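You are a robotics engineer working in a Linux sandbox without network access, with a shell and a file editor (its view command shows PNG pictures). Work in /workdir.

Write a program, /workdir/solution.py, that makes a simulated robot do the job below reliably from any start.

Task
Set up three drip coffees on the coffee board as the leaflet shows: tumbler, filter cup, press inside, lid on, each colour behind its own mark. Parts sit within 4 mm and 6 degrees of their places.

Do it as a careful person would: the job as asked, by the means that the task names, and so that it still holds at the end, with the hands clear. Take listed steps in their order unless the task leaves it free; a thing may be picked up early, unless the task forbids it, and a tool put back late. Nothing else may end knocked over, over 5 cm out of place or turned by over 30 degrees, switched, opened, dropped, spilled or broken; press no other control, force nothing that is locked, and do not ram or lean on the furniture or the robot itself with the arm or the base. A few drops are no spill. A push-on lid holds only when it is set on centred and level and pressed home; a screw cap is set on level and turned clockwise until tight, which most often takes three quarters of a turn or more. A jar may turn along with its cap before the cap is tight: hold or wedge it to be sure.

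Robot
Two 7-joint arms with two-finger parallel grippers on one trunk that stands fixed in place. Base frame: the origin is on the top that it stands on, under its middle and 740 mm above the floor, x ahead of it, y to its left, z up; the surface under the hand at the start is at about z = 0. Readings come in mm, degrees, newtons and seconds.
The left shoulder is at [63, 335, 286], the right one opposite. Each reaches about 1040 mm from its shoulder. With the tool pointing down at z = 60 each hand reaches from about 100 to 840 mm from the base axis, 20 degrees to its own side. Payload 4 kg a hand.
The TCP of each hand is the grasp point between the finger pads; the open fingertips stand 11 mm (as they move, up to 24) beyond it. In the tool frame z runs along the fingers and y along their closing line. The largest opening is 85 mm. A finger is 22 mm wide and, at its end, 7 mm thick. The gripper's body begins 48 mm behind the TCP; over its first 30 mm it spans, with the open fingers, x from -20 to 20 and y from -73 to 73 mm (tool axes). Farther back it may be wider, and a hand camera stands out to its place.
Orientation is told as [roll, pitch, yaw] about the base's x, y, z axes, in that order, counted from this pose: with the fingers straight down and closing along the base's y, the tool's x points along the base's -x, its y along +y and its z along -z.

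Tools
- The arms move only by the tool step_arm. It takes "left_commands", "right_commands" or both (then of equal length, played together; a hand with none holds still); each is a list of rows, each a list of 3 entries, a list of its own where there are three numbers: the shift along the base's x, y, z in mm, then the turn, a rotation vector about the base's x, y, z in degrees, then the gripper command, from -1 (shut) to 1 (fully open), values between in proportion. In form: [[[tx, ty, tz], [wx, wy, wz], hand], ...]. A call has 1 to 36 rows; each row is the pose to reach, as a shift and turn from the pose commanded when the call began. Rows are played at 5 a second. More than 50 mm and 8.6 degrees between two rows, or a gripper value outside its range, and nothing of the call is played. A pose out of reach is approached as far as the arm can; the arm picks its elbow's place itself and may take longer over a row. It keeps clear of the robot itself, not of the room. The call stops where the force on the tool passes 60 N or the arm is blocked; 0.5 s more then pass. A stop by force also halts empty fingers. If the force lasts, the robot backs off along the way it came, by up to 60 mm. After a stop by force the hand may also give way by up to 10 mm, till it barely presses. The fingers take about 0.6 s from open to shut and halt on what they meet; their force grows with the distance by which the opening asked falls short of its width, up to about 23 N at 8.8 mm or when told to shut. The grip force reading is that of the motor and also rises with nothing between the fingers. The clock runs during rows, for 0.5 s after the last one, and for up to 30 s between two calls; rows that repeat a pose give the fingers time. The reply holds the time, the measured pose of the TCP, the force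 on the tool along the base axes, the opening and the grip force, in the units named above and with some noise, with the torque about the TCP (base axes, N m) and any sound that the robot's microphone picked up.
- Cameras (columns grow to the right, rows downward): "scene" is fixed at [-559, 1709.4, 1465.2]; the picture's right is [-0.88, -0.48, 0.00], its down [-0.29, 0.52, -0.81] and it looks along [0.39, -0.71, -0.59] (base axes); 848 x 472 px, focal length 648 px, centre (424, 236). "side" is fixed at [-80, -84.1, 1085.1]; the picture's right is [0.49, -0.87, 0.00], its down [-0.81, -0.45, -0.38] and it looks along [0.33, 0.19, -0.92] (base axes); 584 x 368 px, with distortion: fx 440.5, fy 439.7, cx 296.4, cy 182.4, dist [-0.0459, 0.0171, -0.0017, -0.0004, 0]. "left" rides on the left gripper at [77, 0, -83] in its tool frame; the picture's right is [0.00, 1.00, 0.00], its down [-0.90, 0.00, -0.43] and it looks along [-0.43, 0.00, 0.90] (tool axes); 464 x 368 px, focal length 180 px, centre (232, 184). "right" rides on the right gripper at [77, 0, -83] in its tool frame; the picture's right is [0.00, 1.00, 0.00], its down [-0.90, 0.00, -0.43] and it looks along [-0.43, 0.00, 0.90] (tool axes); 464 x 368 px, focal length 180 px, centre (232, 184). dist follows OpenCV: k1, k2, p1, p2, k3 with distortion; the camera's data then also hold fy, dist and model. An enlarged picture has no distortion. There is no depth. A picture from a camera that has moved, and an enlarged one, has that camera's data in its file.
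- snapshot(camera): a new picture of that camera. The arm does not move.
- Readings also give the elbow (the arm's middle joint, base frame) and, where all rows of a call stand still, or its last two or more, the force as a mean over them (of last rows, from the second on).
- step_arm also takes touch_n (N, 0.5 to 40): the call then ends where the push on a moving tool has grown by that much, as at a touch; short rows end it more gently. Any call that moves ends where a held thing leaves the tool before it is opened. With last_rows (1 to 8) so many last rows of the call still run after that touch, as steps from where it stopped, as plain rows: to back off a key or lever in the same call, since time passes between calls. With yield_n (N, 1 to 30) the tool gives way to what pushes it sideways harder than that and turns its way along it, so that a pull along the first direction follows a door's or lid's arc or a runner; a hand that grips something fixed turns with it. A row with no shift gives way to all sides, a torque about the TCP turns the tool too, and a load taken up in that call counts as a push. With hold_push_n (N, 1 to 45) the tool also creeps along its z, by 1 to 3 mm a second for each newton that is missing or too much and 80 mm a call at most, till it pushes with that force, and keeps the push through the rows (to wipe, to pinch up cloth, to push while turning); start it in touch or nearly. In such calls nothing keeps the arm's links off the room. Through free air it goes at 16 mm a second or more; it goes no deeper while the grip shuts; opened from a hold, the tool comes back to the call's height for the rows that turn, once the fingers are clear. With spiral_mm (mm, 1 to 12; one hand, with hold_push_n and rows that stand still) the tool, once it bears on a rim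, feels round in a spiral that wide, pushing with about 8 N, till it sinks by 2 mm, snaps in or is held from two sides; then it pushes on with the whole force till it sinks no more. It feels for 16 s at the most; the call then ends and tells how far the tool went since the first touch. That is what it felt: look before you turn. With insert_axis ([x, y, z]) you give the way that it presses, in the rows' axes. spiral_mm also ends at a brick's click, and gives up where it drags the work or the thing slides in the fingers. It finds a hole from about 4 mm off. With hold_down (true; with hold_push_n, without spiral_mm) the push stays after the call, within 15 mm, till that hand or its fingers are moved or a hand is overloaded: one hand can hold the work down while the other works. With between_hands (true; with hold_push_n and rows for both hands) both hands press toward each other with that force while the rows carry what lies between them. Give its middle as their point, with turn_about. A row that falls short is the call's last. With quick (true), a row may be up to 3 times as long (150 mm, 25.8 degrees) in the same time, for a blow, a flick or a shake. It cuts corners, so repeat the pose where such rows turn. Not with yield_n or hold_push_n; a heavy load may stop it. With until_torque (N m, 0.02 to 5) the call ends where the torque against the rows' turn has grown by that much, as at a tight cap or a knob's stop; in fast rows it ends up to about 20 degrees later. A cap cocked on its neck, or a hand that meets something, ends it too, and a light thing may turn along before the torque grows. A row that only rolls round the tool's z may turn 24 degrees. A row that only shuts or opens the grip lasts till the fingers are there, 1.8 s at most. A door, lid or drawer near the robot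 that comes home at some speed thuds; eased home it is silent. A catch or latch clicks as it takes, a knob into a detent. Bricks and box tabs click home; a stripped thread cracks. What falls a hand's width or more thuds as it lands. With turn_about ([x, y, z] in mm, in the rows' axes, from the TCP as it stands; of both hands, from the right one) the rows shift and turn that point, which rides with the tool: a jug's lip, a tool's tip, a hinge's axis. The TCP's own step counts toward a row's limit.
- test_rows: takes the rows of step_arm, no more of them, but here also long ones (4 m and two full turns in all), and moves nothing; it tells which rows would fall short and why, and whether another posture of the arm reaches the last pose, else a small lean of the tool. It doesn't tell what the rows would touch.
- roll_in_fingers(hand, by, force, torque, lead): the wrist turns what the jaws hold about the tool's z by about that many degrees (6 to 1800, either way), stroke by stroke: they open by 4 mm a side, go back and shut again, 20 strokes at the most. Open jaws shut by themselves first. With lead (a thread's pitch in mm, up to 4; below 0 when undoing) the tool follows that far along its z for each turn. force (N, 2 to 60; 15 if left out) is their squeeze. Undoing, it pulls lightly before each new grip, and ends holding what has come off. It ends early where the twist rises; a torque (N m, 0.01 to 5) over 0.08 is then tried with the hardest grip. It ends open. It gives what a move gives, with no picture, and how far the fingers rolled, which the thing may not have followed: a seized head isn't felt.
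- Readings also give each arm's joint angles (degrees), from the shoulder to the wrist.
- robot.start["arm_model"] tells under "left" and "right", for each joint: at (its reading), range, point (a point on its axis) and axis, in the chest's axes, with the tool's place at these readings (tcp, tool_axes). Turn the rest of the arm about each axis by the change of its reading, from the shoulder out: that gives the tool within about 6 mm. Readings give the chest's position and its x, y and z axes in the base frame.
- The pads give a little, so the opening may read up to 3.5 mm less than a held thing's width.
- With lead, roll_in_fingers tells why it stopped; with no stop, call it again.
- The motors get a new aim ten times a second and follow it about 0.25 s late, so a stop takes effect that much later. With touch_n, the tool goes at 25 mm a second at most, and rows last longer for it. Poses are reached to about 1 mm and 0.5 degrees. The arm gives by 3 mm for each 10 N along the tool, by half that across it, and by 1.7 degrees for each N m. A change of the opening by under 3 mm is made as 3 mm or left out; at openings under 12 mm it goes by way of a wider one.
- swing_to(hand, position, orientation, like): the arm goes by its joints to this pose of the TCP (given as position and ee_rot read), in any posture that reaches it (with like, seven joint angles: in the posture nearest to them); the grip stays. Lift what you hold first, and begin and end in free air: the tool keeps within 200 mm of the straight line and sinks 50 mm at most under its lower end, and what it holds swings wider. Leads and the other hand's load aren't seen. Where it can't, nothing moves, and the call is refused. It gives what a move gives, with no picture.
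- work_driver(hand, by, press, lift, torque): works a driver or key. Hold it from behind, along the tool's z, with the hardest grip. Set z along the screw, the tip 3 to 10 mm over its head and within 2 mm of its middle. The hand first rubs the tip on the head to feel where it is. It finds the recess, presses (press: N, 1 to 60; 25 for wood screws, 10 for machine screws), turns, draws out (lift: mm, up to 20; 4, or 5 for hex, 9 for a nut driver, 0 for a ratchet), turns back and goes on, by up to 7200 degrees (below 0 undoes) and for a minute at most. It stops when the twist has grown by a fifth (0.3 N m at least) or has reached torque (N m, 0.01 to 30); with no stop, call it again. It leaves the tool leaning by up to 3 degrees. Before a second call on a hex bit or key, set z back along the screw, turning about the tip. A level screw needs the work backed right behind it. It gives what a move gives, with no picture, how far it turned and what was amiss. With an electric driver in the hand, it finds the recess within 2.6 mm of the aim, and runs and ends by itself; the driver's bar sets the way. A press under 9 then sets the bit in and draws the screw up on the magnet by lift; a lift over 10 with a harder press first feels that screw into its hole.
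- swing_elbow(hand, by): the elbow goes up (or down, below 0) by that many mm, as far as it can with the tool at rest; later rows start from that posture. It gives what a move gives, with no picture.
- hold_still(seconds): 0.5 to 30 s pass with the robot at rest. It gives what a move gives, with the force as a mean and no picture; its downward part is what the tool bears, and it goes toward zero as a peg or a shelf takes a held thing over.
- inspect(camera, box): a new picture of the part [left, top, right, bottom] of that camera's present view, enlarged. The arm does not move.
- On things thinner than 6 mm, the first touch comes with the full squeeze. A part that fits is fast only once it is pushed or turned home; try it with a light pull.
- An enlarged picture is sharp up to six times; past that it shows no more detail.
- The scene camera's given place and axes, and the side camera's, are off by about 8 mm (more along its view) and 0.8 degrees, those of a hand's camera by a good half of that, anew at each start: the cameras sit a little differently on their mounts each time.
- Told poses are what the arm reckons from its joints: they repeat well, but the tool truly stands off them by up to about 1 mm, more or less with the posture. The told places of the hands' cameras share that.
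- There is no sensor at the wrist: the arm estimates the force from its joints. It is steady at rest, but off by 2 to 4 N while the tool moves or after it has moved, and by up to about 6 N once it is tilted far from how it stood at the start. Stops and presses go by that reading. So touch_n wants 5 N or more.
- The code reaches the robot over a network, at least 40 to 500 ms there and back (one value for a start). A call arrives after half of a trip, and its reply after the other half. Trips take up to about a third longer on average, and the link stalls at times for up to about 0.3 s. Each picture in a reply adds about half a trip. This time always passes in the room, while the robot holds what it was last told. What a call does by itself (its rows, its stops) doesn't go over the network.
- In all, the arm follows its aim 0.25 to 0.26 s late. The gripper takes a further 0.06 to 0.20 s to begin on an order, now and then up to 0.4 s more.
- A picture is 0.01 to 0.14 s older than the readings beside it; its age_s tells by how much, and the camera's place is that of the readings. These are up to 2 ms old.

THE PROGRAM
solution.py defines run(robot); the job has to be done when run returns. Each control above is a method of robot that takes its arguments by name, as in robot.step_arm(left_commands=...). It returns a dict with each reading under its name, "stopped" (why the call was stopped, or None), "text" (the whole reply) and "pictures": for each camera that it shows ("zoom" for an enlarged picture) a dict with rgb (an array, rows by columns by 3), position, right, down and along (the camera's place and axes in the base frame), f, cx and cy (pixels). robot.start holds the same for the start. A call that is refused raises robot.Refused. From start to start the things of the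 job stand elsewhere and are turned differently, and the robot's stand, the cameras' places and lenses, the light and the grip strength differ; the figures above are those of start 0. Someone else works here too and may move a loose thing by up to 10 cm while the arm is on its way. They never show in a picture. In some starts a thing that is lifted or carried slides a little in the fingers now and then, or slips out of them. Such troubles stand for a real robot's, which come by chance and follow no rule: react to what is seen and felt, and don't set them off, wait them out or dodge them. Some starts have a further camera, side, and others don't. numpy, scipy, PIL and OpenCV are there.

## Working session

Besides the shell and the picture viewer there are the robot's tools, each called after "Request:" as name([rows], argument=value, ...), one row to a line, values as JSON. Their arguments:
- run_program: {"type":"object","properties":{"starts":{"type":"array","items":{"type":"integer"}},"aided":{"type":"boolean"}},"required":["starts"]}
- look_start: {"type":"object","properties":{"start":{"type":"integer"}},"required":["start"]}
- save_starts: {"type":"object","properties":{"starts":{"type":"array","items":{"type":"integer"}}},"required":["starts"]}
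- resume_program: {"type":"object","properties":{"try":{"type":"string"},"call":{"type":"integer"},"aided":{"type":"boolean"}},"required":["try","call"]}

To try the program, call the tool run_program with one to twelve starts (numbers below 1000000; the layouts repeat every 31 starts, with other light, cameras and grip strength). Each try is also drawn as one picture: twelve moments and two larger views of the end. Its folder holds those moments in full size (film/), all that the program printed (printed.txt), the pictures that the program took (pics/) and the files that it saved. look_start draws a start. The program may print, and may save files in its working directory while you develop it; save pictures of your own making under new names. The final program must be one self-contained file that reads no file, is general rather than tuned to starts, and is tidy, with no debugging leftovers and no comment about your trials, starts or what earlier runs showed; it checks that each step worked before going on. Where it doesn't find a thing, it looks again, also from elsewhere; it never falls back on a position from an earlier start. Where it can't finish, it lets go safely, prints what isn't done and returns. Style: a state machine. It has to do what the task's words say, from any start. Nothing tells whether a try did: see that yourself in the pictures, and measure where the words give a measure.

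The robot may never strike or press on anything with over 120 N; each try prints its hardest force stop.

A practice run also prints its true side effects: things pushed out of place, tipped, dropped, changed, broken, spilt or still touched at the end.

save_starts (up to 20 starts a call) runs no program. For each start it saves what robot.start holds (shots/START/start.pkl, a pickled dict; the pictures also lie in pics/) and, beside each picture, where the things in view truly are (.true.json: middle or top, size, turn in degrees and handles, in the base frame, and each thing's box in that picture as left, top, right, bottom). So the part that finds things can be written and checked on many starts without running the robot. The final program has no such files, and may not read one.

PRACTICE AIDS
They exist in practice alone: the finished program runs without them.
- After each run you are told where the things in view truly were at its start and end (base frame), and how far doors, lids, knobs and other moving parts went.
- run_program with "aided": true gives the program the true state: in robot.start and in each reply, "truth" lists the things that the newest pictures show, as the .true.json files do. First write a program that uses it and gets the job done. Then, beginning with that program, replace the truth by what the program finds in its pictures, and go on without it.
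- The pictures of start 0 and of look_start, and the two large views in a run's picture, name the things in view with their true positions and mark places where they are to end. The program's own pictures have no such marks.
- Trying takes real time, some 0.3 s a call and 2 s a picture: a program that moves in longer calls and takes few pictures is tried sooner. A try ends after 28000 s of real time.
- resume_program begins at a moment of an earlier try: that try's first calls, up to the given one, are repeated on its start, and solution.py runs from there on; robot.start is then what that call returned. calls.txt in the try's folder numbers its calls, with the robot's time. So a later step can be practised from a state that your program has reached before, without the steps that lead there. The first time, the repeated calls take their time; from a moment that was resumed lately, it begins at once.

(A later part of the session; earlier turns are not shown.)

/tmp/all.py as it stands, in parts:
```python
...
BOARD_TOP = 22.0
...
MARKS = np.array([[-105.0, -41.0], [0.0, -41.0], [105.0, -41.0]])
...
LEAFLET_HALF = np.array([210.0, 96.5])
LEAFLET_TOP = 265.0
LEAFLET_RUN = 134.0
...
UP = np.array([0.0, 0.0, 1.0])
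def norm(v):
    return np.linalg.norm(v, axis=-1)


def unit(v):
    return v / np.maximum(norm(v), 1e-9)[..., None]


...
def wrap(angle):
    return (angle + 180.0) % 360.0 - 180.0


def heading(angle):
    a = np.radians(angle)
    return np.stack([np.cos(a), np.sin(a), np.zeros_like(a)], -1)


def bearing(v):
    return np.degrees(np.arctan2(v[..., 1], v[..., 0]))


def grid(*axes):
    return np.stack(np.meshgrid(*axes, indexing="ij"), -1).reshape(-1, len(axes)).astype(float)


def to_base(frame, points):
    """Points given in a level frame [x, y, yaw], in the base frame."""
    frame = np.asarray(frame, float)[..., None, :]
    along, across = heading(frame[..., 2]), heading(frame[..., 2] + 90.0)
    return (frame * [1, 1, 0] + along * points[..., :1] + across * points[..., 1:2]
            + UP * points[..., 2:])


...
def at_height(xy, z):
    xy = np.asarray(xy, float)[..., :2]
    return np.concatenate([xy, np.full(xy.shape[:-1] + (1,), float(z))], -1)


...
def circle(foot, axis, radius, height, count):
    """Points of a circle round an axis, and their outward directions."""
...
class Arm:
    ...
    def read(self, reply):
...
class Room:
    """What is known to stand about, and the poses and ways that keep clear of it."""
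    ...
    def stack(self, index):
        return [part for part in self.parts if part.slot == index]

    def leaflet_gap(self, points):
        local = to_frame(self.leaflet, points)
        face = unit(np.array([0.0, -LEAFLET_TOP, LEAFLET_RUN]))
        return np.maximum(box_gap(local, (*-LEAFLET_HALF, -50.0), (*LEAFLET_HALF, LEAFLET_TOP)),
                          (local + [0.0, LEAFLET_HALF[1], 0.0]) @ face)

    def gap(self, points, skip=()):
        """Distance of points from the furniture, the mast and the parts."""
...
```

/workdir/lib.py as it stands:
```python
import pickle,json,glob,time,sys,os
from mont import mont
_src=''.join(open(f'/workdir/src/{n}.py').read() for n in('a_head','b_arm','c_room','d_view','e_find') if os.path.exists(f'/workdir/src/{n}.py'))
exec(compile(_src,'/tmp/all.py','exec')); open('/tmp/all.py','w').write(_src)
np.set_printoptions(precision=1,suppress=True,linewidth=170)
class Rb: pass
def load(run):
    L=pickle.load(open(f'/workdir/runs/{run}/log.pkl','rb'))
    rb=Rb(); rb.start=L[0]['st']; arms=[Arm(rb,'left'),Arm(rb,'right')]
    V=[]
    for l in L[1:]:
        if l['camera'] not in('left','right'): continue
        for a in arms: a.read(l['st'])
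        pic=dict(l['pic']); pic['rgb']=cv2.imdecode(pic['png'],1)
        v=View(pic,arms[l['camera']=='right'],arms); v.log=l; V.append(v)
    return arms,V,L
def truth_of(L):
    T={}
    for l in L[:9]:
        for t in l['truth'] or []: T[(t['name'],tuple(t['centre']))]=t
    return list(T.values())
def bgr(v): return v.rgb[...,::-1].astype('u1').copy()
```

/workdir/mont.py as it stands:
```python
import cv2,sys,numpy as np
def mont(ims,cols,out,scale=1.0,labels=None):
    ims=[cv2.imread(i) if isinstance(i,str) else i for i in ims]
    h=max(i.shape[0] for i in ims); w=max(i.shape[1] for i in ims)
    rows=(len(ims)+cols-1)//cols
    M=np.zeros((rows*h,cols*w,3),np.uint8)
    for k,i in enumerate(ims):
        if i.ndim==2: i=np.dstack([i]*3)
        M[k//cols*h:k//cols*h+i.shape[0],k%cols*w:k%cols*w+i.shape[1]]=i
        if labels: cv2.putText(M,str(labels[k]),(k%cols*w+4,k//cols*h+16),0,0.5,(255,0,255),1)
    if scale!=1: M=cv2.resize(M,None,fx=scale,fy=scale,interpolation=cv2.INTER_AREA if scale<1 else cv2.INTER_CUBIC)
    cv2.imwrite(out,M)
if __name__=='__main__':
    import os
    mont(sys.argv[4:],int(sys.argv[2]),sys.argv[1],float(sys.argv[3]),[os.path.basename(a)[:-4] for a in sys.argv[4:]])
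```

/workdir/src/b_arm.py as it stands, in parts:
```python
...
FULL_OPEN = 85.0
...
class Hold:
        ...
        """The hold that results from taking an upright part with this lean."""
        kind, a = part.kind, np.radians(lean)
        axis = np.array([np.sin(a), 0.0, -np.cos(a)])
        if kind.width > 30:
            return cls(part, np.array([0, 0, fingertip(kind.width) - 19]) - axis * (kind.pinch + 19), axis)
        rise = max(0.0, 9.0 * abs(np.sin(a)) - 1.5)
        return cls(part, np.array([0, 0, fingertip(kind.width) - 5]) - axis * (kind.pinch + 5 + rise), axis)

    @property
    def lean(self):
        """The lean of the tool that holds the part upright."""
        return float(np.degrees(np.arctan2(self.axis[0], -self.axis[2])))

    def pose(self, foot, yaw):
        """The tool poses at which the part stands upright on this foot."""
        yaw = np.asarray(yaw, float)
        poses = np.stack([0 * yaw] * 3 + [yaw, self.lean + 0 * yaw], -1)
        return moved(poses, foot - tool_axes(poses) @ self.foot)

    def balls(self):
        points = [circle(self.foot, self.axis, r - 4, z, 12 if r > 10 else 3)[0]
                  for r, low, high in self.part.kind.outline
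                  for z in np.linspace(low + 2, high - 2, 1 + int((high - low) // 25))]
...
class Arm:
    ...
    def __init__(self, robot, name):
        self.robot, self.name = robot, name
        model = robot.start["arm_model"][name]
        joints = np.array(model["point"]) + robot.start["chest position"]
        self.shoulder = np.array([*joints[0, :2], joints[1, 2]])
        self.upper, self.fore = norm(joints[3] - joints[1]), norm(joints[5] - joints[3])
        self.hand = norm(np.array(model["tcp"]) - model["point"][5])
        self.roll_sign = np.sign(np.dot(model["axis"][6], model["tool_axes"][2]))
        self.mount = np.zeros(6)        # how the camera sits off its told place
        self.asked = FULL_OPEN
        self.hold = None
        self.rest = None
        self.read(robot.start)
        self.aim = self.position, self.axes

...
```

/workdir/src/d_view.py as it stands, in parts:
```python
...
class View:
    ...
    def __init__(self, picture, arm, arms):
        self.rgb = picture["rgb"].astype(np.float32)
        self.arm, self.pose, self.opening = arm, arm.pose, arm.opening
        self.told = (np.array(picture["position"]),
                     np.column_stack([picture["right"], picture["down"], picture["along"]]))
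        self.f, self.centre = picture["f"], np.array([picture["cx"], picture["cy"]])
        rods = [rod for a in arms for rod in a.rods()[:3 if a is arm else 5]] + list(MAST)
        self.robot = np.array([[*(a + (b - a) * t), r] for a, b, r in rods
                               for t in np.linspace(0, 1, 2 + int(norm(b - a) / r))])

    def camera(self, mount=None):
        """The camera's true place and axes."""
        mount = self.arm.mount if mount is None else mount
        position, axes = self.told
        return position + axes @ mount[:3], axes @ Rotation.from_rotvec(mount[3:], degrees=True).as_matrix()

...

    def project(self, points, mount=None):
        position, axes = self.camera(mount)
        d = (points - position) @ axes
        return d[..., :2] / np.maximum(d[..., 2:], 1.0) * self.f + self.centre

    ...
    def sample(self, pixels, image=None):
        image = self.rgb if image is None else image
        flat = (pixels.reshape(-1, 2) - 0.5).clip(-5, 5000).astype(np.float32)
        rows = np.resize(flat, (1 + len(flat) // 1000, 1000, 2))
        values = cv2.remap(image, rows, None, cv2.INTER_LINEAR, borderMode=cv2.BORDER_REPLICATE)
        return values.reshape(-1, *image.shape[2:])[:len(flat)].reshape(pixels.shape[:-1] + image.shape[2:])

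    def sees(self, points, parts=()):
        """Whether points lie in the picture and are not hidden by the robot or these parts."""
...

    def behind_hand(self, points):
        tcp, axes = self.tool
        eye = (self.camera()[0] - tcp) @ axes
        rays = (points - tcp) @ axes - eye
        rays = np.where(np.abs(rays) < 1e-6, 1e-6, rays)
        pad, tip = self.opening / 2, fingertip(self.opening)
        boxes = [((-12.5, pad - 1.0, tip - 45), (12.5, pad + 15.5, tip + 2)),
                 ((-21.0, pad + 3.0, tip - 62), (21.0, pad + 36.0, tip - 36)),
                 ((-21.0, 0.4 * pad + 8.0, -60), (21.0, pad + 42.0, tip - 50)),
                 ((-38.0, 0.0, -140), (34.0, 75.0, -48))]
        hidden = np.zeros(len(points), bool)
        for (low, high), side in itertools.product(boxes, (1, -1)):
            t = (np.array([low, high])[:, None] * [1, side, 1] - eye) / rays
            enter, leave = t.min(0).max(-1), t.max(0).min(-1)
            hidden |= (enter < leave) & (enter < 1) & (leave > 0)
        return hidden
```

View /workdir/v/a.png

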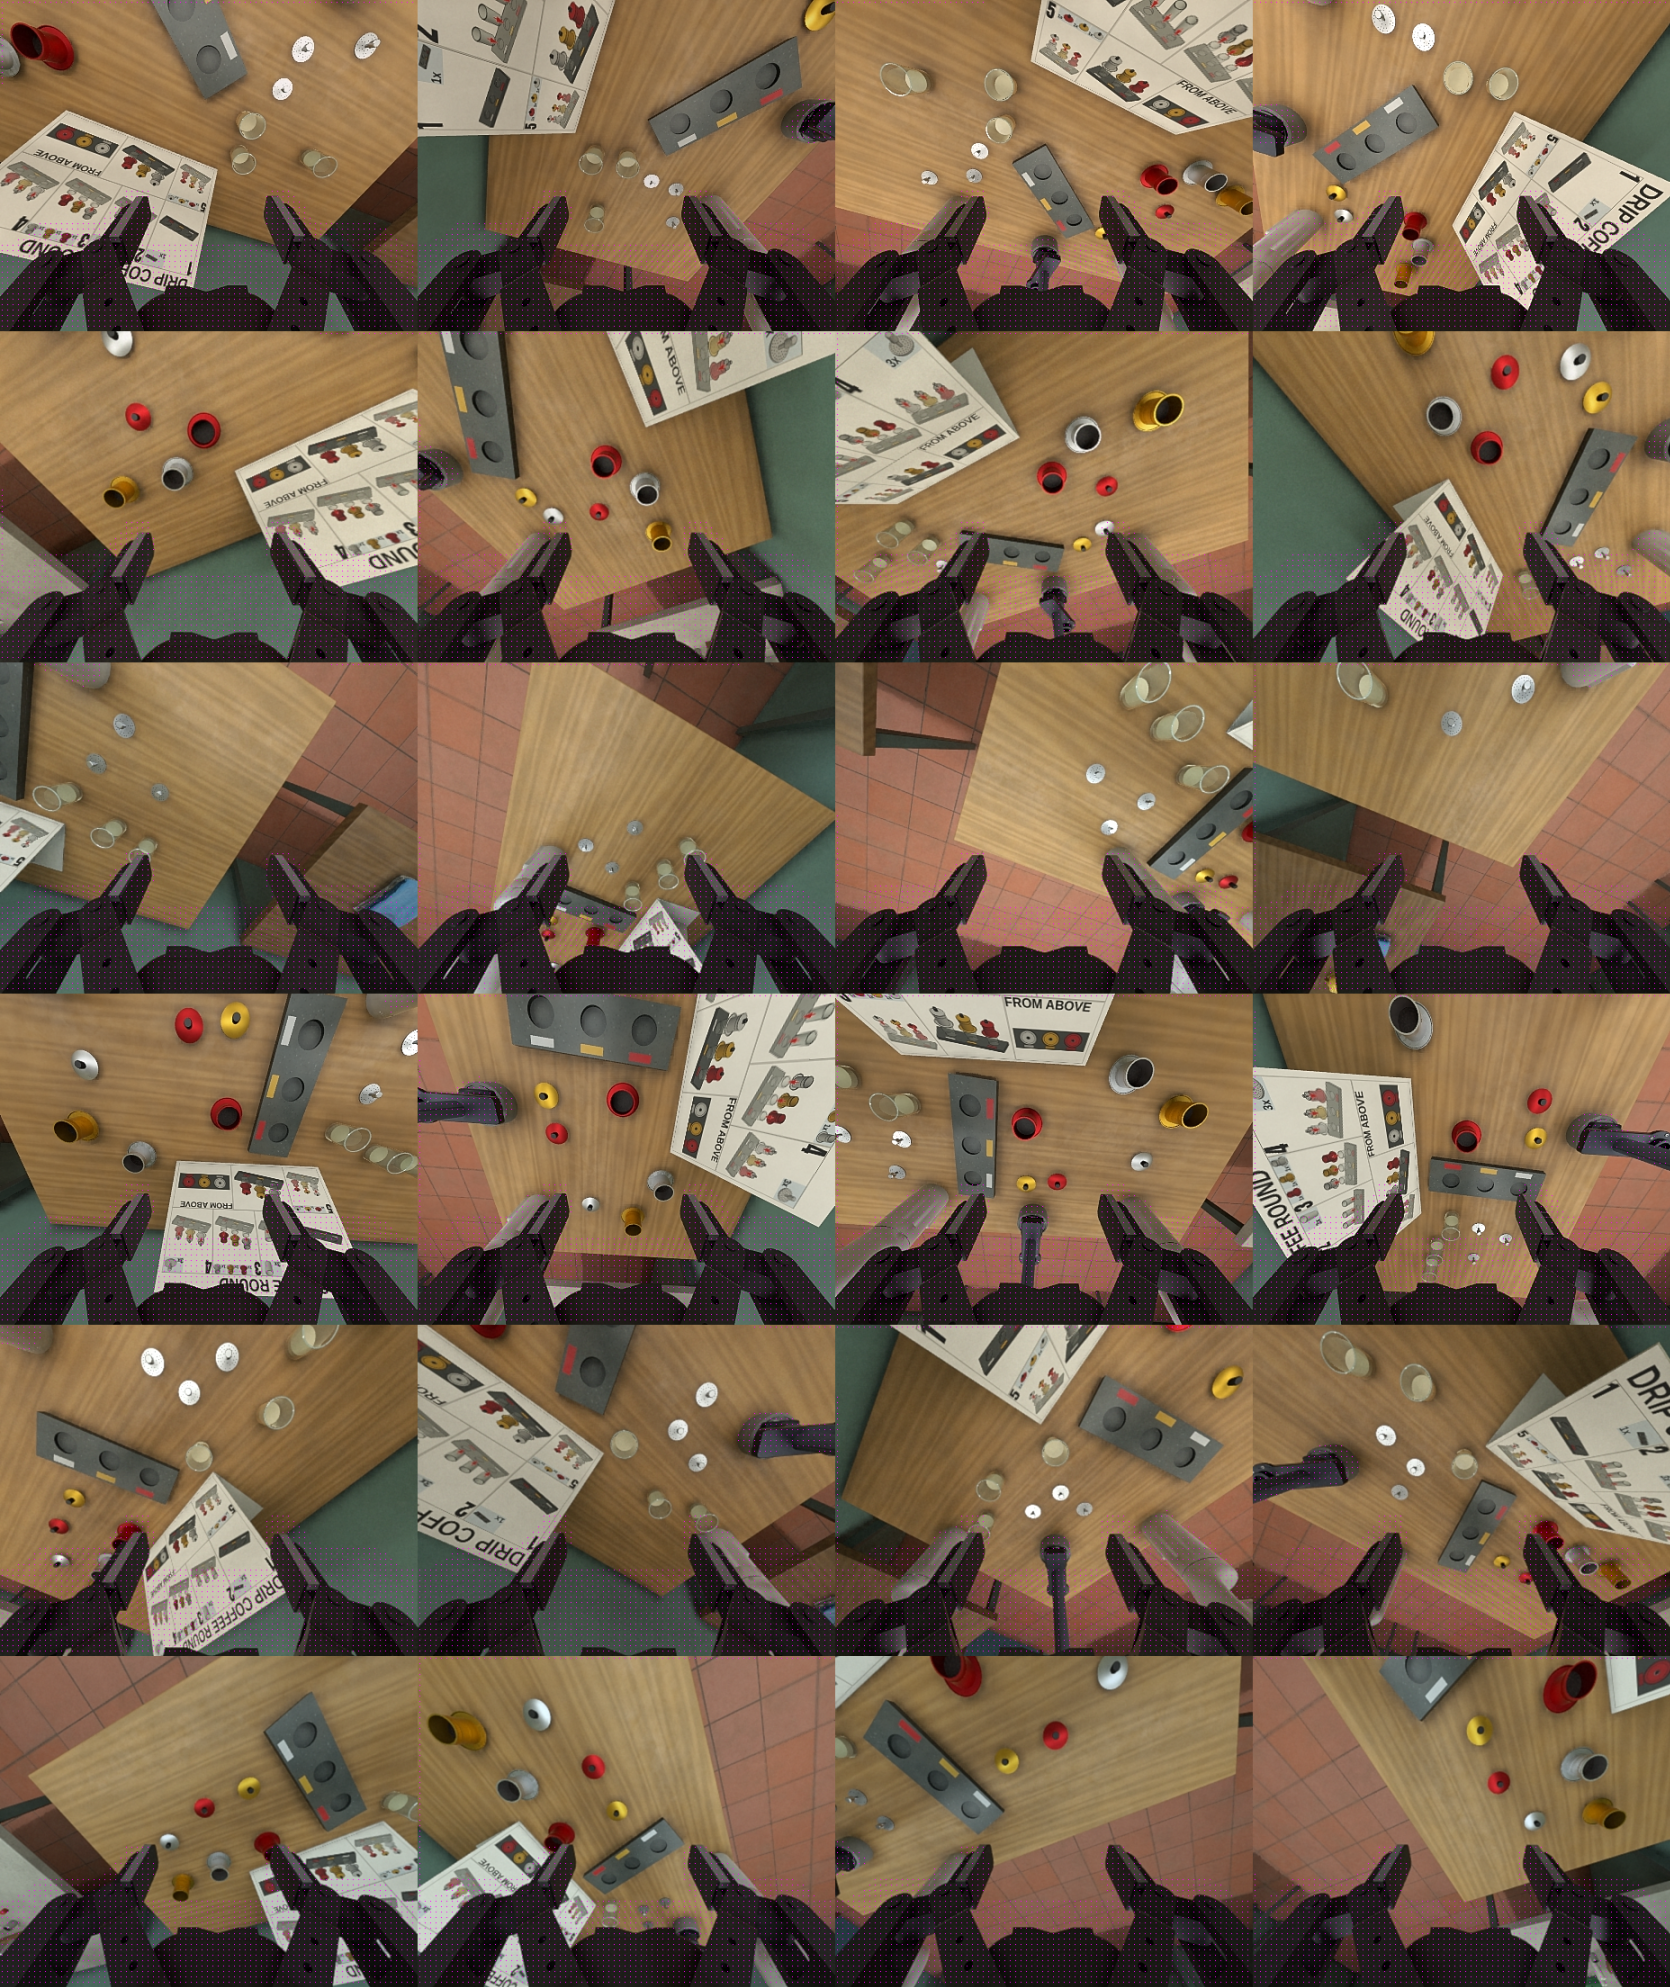

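```bash
cd /workdir && python - <<'E'
p='src/d_view.py'; s=open(p).read()
s=s.replace('''                 ((-38.0, 0.0, -140), (34.0, 75.0, -48))]''','''                 ((-21.0, 0.0, -80), (21.0, 60.0, -48)), ((-38.0, 0.0, -140), (38.0, 40.0, -66))]''')
open(p,'w').write(s)
E
cat > dbg.py <<'E'
from lib import *
import collections
np.set_printoptions(precision=2)
D=collections.defaultdict(list)
def feat(c):
    l=np.log(c+4); return np.stack([l[...,0]-l[...,1],l[...,1]-l[...,2],l.mean(-1)],-1)
for s in (0,1,2,3,4,5,6,9,13,14,20,22):
    arms,V,L=load(f'008_start{s}'); T=truth_of(L); W=[]
    for v in V:
        F=feat(cv2.GaussianBlur(v.rgb,(0,0),1)); f=F[:260:3,::3].reshape(-1,3)
        m=(f[:,0]>.08)&(f[:,0]<.45)&(f[:,1]>.35)&(f[:,1]<1); w=np.median(f[m],0); W.append(w)
        def add(n,P):
            P=np.atleast_2d(P); ok=v.sees(P)
            if ok.mean()>.9: D[n].append(np.median(v.sample(v.project(P),F),0)-w)
        m=(abs(f[:,:2]-w[:2])<.2).all(1); D['woodsd'].append(1.48*np.median(abs(f[m]-w),0))
        for t in T:
            c=at_height(t['centre'],0)
            if t['name']=='coffee board':
                b=[*c[:2],t['yaw']]; add('board',to_base(b,at_height(grid([-150,-52,52,150],[0,30]),22)))
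                for k in range(3): add('mark%d'%k,to_base(b,at_height(MARKS[k]+grid([-8,0,8],[0]),22)))
                add('wall',at_height(grid([800,830],[-500,500]),0)) if s!=22 else 0
            elif t['name']=='leaflet':
                g=grid(np.arange(-180,181,30),np.arange(.1,.6,.1)); add('paper',to_base([*c[:2],t['yaw']],np.c_[g[:,0],-96.5+134*g[:,1],265*g[:,1]]))
            elif 'tumbler' in t['name']: add('milk',circle(c,UP,8,23,8)[0])
            elif 'press' in t['name']: add('press',circle(c,UP,14,4,8)[0])
            elif 'lid' in t['name']: add('lid',circle(c,UP,18,10,8)[0])
            elif 'cup' in t['name']: add('cupin',circle(c,UP,10,66,8)[0])
        add('floor',at_height(grid([-300,-330],[-50,50]),0)+[0,200,0])
    print(s,' '.join(str(w) for w in W[1::2]))
for k,v in D.items(): print(k,len(v),*np.percentile(v,[3,20,50,80,97],axis=0).T)
E
python dbg.py
```

```text
0 [0.23 0.46 4.84] [0.24 0.46 4.85] [0.27 0.46 4.83] [0.27 0.46 4.9 ]
1 [0.24 0.42 4.81] [0.25 0.44 4.76] [0.24 0.44 4.76] [0.24 0.45 4.69]
2 [0.26 0.42 4.68] [0.26 0.43 4.85] [0.23 0.42 4.76] [0.24 0.44 4.75]
3 [0.22 0.37 4.45] [0.22 0.39 4.49] [0.19 0.42 4.65] [0.2  0.43 4.58]
4 [0.24 0.41 4.71] [0.24 0.42 4.73] [0.24 0.41 4.68] [0.24 0.42 4.6 ]
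5 [0.23 0.4  4.83] [0.24 0.41 4.72] [0.27 0.43 4.9 ] [0.28 0.43 4.86]
6 [0.24 0.39 4.83] [0.24 0.4  4.73] [0.21 0.39 4.87] [0.21 0.4  4.81]
9 [0.21 0.44 4.72] [0.21 0.42 4.73] [0.23 0.39 4.76] [0.23 0.39 4.79]
13 [0.28 0.43 4.73] [0.28 0.44 4.73] [0.25 0.42 4.84] [0.26 0.43 4.77]
14 [0.32 0.45 4.73] [0.33 0.46 4.74] [0.26 0.43 4.75] [0.26 0.44 4.7 ]
20 [0.22 0.39 4.8 ] [0.22 0.4  4.77] [0.24 0.45 4.88] [0.24 0.45 4.9 ]
22 [0.25 0.42 4.59] [0.24 0.41 4.63] [0.19 0.43 4.7 ] [0.19 0.42 4.68]
woodsd 96 [0.02 0.02 0.02 0.03 0.03] [0.04 0.05 0.06 0.08 0.1 ] [0.1  0.12 0.14 0.17 0.2 ]
board 45 [-0.29 -0.28 -0.27 -0.26 -0.25] [-0.39 -0.35 -0.34 -0.33 -0.32] [-0.22 -0.16 -0.12 -0.08 -0.02]
mark0 69 [-0.26 -0.25 -0.24 -0.24 -0.23] [-0.42 -0.38 -0.36 -0.35 -0.33] [-0.13  0.26  0.49  0.54  0.61]
mark1 72 [-0.18 -0.09 -0.06 -0.04 -0.03] [-0.21  0.01  0.17  0.25  0.34] [-0.26  0.05  0.17  0.24  0.3 ]
mark2 69 [-0.08  0.24  0.49  0.6   0.72] [-0.43 -0.39 -0.36 -0.34 -0.32] [-0.35 -0.23 -0.14 -0.06  0.02]
milk 173 [-0.23 -0.22 -0.2  -0.19 -0.18] [-0.26 -0.21 -0.19 -0.15 -0.12] [0.1  0.2  0.28 0.42 0.55]
press 152 [-0.26 -0.25 -0.24 -0.22 -0.15] [-0.43 -0.42 -0.38 -0.35 -0.27] [0.07 0.33 0.52 0.72 0.83]
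cupin 171 [-0.19 -0.15 -0.1   0.27  1.67] [-0.43 -0.36 -0.31 -0.22  1.03] [-2.49 -1.92 -1.35 -1.1  -0.88]
lid 141 [-0.24 -0.23 -0.01  1.24  1.35] [-0.46 -0.41 -0.35  0.6   0.7 ] [-0.85 -0.52 -0.04  0.27  0.61]
paper 37 [-0.22 -0.22 -0.21 -0.2  -0.2 ] [-0.35 -0.32 -0.31 -0.3  -0.29] [0.34 0.4  0.45 0.47 0.57]
floor 1 [0.13 0.13 0.13 0.13 0.13] [-0.17 -0.17 -0.17 -0.17 -0.17] [0. 0. 0. 0. 0.]
```

```bash
cd /workdir && python - <<'E'
p='src/d_view.py'; s=open(p).read()
s=s.replace('''        self.rgb = picture["rgb"].astype(np.float32)
''','''        self.rgb = cv2.GaussianBlur(picture["rgb"].astype(np.float32), (0, 0), 0.8)
''')
s=s.replace('''    def project(self, points, mount=None):''','''    @property
    def tones(self):
        """Redness, yellowness and brightness of each pixel, against those of the table's wood."""
        r, g, b = np.moveaxis(np.log(self.rgb + 4.0), -1, 0)
        return np.stack([r - g, g - b, (r + g + b) / 3], -1) - self.arm.wood.astype(np.float32)

    def project(self, points, mount=None):''')
s=s.replace('''    def behind_hand(self''','''    def masked(self, image):
        """An image of this view, set to zero where the robot is and along its border."""
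        position, axes = self.camera()
        height, width = image.shape
        pixels = grid(np.arange(2, height, 4), np.arange(2, width, 4))[:, ::-1]
        rays = unit(np.column_stack([(pixels - self.centre) / self.f, np.ones(len(pixels))]) @ axes.T)
        free = self.sees(position + rays * (position[2] / np.maximum(-rays[:, 2:], 0.3)))
        free = cv2.resize(free.reshape(len(range(2, height, 4)), -1).astype(np.float32), (width, height))
        return np.pad((image * (free > 0.9))[1:-1, 1:-1], 1).astype(np.float32)

    def behind_hand(self''')
open(p,'w').write(s)
p='src/b_arm.py'; s=open(p).read()
s=s.replace('''        self.asked = FULL_OPEN
''','''        self.wood = np.zeros(3)         # the tones of the table in its pictures
        self.asked = FULL_OPEN
''',1)
open(p,'w').write(s)
E
cat > src/e_find.py <<'E'
# ----------------------------------------------------------- finding the room


def is_wood(tones):
    return (np.abs(tones[..., 0]) < 0.085) & (np.abs(tones[..., 1] - 0.02) < 0.2)


def is_grey(tones):
    return (np.abs(tones[..., 0] + 0.24) < 0.11) & (tones[..., 1] < -0.22)


def colour_of(tones):
    """The colour that most of these tones show."""
    redness, yellowness = np.median(tones.reshape(-1, 3), 0)[:2]
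    return "red" if redness > 0.28 and yellowness < 0.1 else "gold" if yellowness > -0.08 else "silver"


def measure_wood(arm, views):
    arm.wood = np.zeros(3)
    tones = np.concatenate([view.tones[:240:3, ::3].reshape(-1, 3) for view in views if view.arm is arm])
    wood = np.array([0.24, 0.44, 0.0])
    for spread in (0.15, 0.1, 0.06):
        like = (np.abs(tones - wood)[:, :2] < [spread, 1.6 * spread]).all(-1)
        wood = np.median(tones[like], 0) if like.any() else wood
    arm.wood = wood


def best_frame(maps, frames, steps, probes, weights):
    """The level frame whose weighted probes gather most from the maps of the views."""
    for shrink in (2.0, 5.0, 12.0, None):
        scores = np.concatenate([
            sum(view.sample(view.project(points), image) @ weights for view, image in maps)
            for points in (to_base(some, probes) for some in np.array_split(frames, 1 + len(frames) // 4000))])
        best = frames[scores.argmax()]
        if shrink is None:
            return best, scores.max()
        frames = best + grid(*[np.arange(-3, 4)] * 3) * steps / shrink


def find_leaflet(views):
    """The leaflet's frame, from the pale slanted face."""
    def face(across, up):
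        return np.column_stack([across, LEAFLET_RUN * up - LEAFLET_HALF[1], LEAFLET_TOP * up])

    inner = face(*grid(np.linspace(-195, 195, 9), np.linspace(0.05, 0.95, 5)).T)
    outer = np.vstack([face(*grid([-228, 228], np.linspace(0.05, 0.95, 7)).T),
                       face(*grid(np.linspace(-195, 195, 9), [1.07]).T),
                       at_height(grid(np.linspace(-195, 195, 13), [-LEAFLET_HALF[1] - 16]), 0.0)])
    maps = [(v, v.masked(np.where(is_grey(t), t[..., 2] > 0.0, -1.0))) for v in views for t in [v.tones]]
    frames = grid(np.arange(150, 1000, 30), np.arange(-900, 901, 30), np.arange(-60, 61, 10))
    frames[:, 2] += bearing(frames) - 90.0
    frames = frames[np.abs(norm(frames[:, :2]) - 700) < 330]
    frame, score = best_frame(maps, frames, np.array([30, 30, 10]), np.vstack([inner, outer]),
                              np.r_[np.full(len(inner), 1 / len(inner)), np.full(len(outer), -1 / len(outer))])
    return frame if score > 1.5 else None


def find_wall(views, leaflet):
    """Bearing and distance of the table's edge behind the leaflet."""
    maps = [(v, v.masked(is_wood(t) - 1.0 * (t[..., 0] < -0.36))) for v in views for t in [v.tones]]
    back, angle = grid(np.arange(70, 420, 8), leaflet[2] + 90.0 + np.arange(-30, 31, 1.5)).T
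    frames = np.column_stack([leaflet[:2] + back[:, None] * heading(angle)[:, :2], angle])
    probes = at_height(grid([-14, 14], np.arange(-900, 901, 20)), 0.0)
    frame, _ = best_frame(maps, frames, np.array([8, 8, 1.5]), probes, -np.sign(probes[:, 0]))
    return frame[2], float(frame[:2] @ heading(frame[2])[:2])


def find_board(views, near=None):
    """The board's rough frame, from its dark top and the side that bears the marks."""
    inner = grid(np.linspace(-158, 158, 9), [-20, 20, 44])
    inner = np.vstack([inner, grid([-158, -52, 52, 158], [-44])])
    outer = np.vstack([grid(np.linspace(-158, 158, 9), [-74, 74]), grid([-189, 189], np.linspace(-44, 44, 5))])
    tones = [view.tones for view in views]
    maps = [(v, v.masked(np.where(is_grey(t) & (t[..., 2] < 0.2), 1.0, -1.0))) for v, t in zip(views, tones)]
    frames = (grid(np.arange(0, 750, 20), np.arange(-650, 651, 20), np.arange(0, 180, 10)) if near is None
              else near + grid(np.arange(-120, 121, 12), np.arange(-120, 121, 12), np.arange(-42, 43, 6)))
    frame, score = best_frame(maps, frames, np.array([20, 20, 10]), at_height(np.vstack([inner, outer]), BOARD_TOP),
                              np.r_[np.full(len(inner), 1 / len(inner)), np.full(len(outer), -1 / len(outer))])
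    marked = [(v, v.masked(1.0 * ((t[..., 0] > 0.25) | is_grey(t) & (t[..., 2] > 0.25)))) for v, t in zip(views, tones)]
    strip = at_height(grid(np.arange(-135, 136, 5), np.arange(-53, -24, 4)), BOARD_TOP)
    sides = [frame, frame + [0, 0, 180]]
    counts = [sum(v.sample(v.project(to_base(side, strip)), image).sum() for v, image in marked) for side in sides]
    return sides[int(np.argmax(counts))] if score > 0.9 and max(counts) > 2 * min(counts) + 10 else None


def find_blobs(views, room):
    """Places on the table where something stands, and a polygon round the bare wood."""
    xs, ys = np.arange(-60, 1050, 5.0), np.arange(-1000, 1000, 5.0)
    points = at_height(grid(xs, ys), 12.0)
    foreign, weight = np.zeros((2, len(points)))
    for view in views:
        eye = view.camera()[0]
        sight = view.sample(view.project(points), view.masked(np.where(is_wood(view.tones), -1.0, 1.0)))
        trust = np.abs(sight) * ((eye[2] - 12.0) / norm(points - eye)) ** 4
        if room.leaflet is not None:
            trust *= np.all([room.leaflet_gap(points + (eye - points) * z / eye[2]) > 8 for z in range(0, 260, 25)], 0)
        foreign += trust * (sight > 0)
        weight += trust
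    known = (weight > 0.04).reshape(len(xs), -1)
    share = (foreign / np.maximum(weight, 1e-6)).reshape(known.shape)
    wood = known & (share < 0.4)
    patches, _ = ndimage.label(ndimage.binary_opening(wood, iterations=2))
    largest = patches == 1 + np.bincount(patches.ravel())[1:].argmax() if patches.any() else known
    table = cv2.convexHull(points[largest.ravel(), :2].astype(np.float32))
    fixed = np.minimum(room.gap(points + 5.0 * UP, room.parts),
                       np.min([norm(points - a.shoulder * [1, 1, 0]) - 55 for a in room.arms], 0))
    depth = ndimage.gaussian_filter(5.0 * ndimage.distance_transform_edt(
        known & (share > 0.6) & (fixed.reshape(known.shape) > 4)), 1.0)
    peaks = ((depth == ndimage.maximum_filter(depth, 7)) & (depth > 8) & (depth < 55)).ravel()
    blobs = []
    for i in sorted(np.flatnonzero(peaks), key=lambda i: -depth.flat[i]):
        if cv2.pointPolygonTest(table, points[i, :2], True) > 12 and all(norm(points[i] - b) > 42 for b in blobs):
            blobs.append(points[i])
    return blobs, table


E
cat > dbg.py <<'E'
from lib import *
ims=[]
for s in (0,1,2,3,4,5,6,9,13,14,20,22):
    arms,V,L=load(f'008_start{s}'); T=truth_of(L); room=Room(arms); t0=time.time()
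    for a in arms: measure_wood(a,V)
    tr={t['name']:np.array([*t['centre'][:2],t['yaw']]) for t in T}
    room.leaflet=find_leaflet(V); room.wall=find_wall(V,room.leaflet); room.board=find_board(V)
    blobs,table=find_blobs(V,room)
    P=np.array([t['centre'][:2] for t in T if 'filter' in t['name'] or 'milk' in t['name']]); B=np.array(blobs)[:,:2]
    d=norm(P[:,None]-B)
    e=room.leaflet-tr['leaflet']; e[2]=wrap(e[2]); f=room.board-tr['coffee board']; f[2]=wrap(f[2])
    print(s,'leaf',e,'wall',np.array(room.wall),'board',f,'blobs',len(B),d.min(1).round().astype(int),B[d.min(0)>35].tolist(),f'{time.time()-t0:.1f}s')
E
python dbg.py
```

```text
0 leaf [5.  0.  0.1] wall [ -0.9 762.5] board [-1.7 -4.   1. ] blobs 13 [14  3  6  8  5  1  4  8 17  3  3  5] [[370.0, -410.0]] 3.1s
1 leaf [4.  3.  0.3] wall [  0.2 765.5] board [-1.   0.   1.7] blobs 13 [10  1  6  7 12  6  7  4 11  1  4  3] [[210.0, -540.0]] 3.6s
2 leaf [1.5 9.  0.7] wall [  0.3 764.6] board [0.7 4.  1.8] blobs 13 [14  2  6  3 15  1  4  1 30  3 11  1] [[430.0, -510.0]] 4.1s
3 leaf [ 4.  -4.5  1.5] wall [  0.1 755.9] board [ 3. -9.  0.] blobs 13 [14  3  8 10 21  3  6 12 13  1  3  1] [[345.0, -510.0]] 3.2s
4 leaf [ 4.  -9.   1.5] wall [  0.4 715.5] board [-8.  -0.7  0. ] blobs 12 [15  5  3  5 27  1  4  6 12  3  2  1] [] 4.2s
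5 leaf [8.5 6.5 1.7] wall [ -0.3 763.8] board [ 5.  -9.7 -0.2] blobs 13 [21  5  6  1  9  6  2  4 16  1  4  1] [[420.0, -400.0]] 3.8s
6 leaf [ 2.5 -6.   2. ] wall [ -0.9 763.2] board [-1.   3.3  2. ] blobs 13 [18  2  1  6 26 15  7 10 13  2  4  6] [] 3.0s
9 leaf [ 1.5  8.5 -0.1] wall [  0.2 758.3] board [2.  4.  0.2] blobs 13 [2 3 7 6 6 4 6 5 7 1 2 5] [[390.0, -395.0]] 3.7s
13 leaf [ 5.5 -1.   0. ] wall [ -0.3 757.1] board [ 4.3  4.  -0.7] blobs 12 [17  4  3 12 23 16  4 15 12  2 11  1] [] 4.4s
14 leaf [ 6.  -2.5  0. ] wall [ -0.1 763.2] board [ 4.  -2.7  0. ] blobs 13 [14  3  6 11 29 11  4 10 29  0  5 12] [[360.0, -350.0]] 3.6s
20 leaf [ 4.  -0.5  0.4] wall [  0.1 764.9] board [ 8.  -3.   0.2] blobs 13 [12  4  4  1  9  6  7  5 17  5 10  2] [[130.0, -275.0]] 4.6s
22 leaf [-6.5  6.5  0.1] wall [ 44.5 619.6] board [ 2. -4. -1.] blobs 13 [ 5  9  2  7 12 16  1  1 31  7  2  4] [[875.0, -460.0]] 3.4s
```

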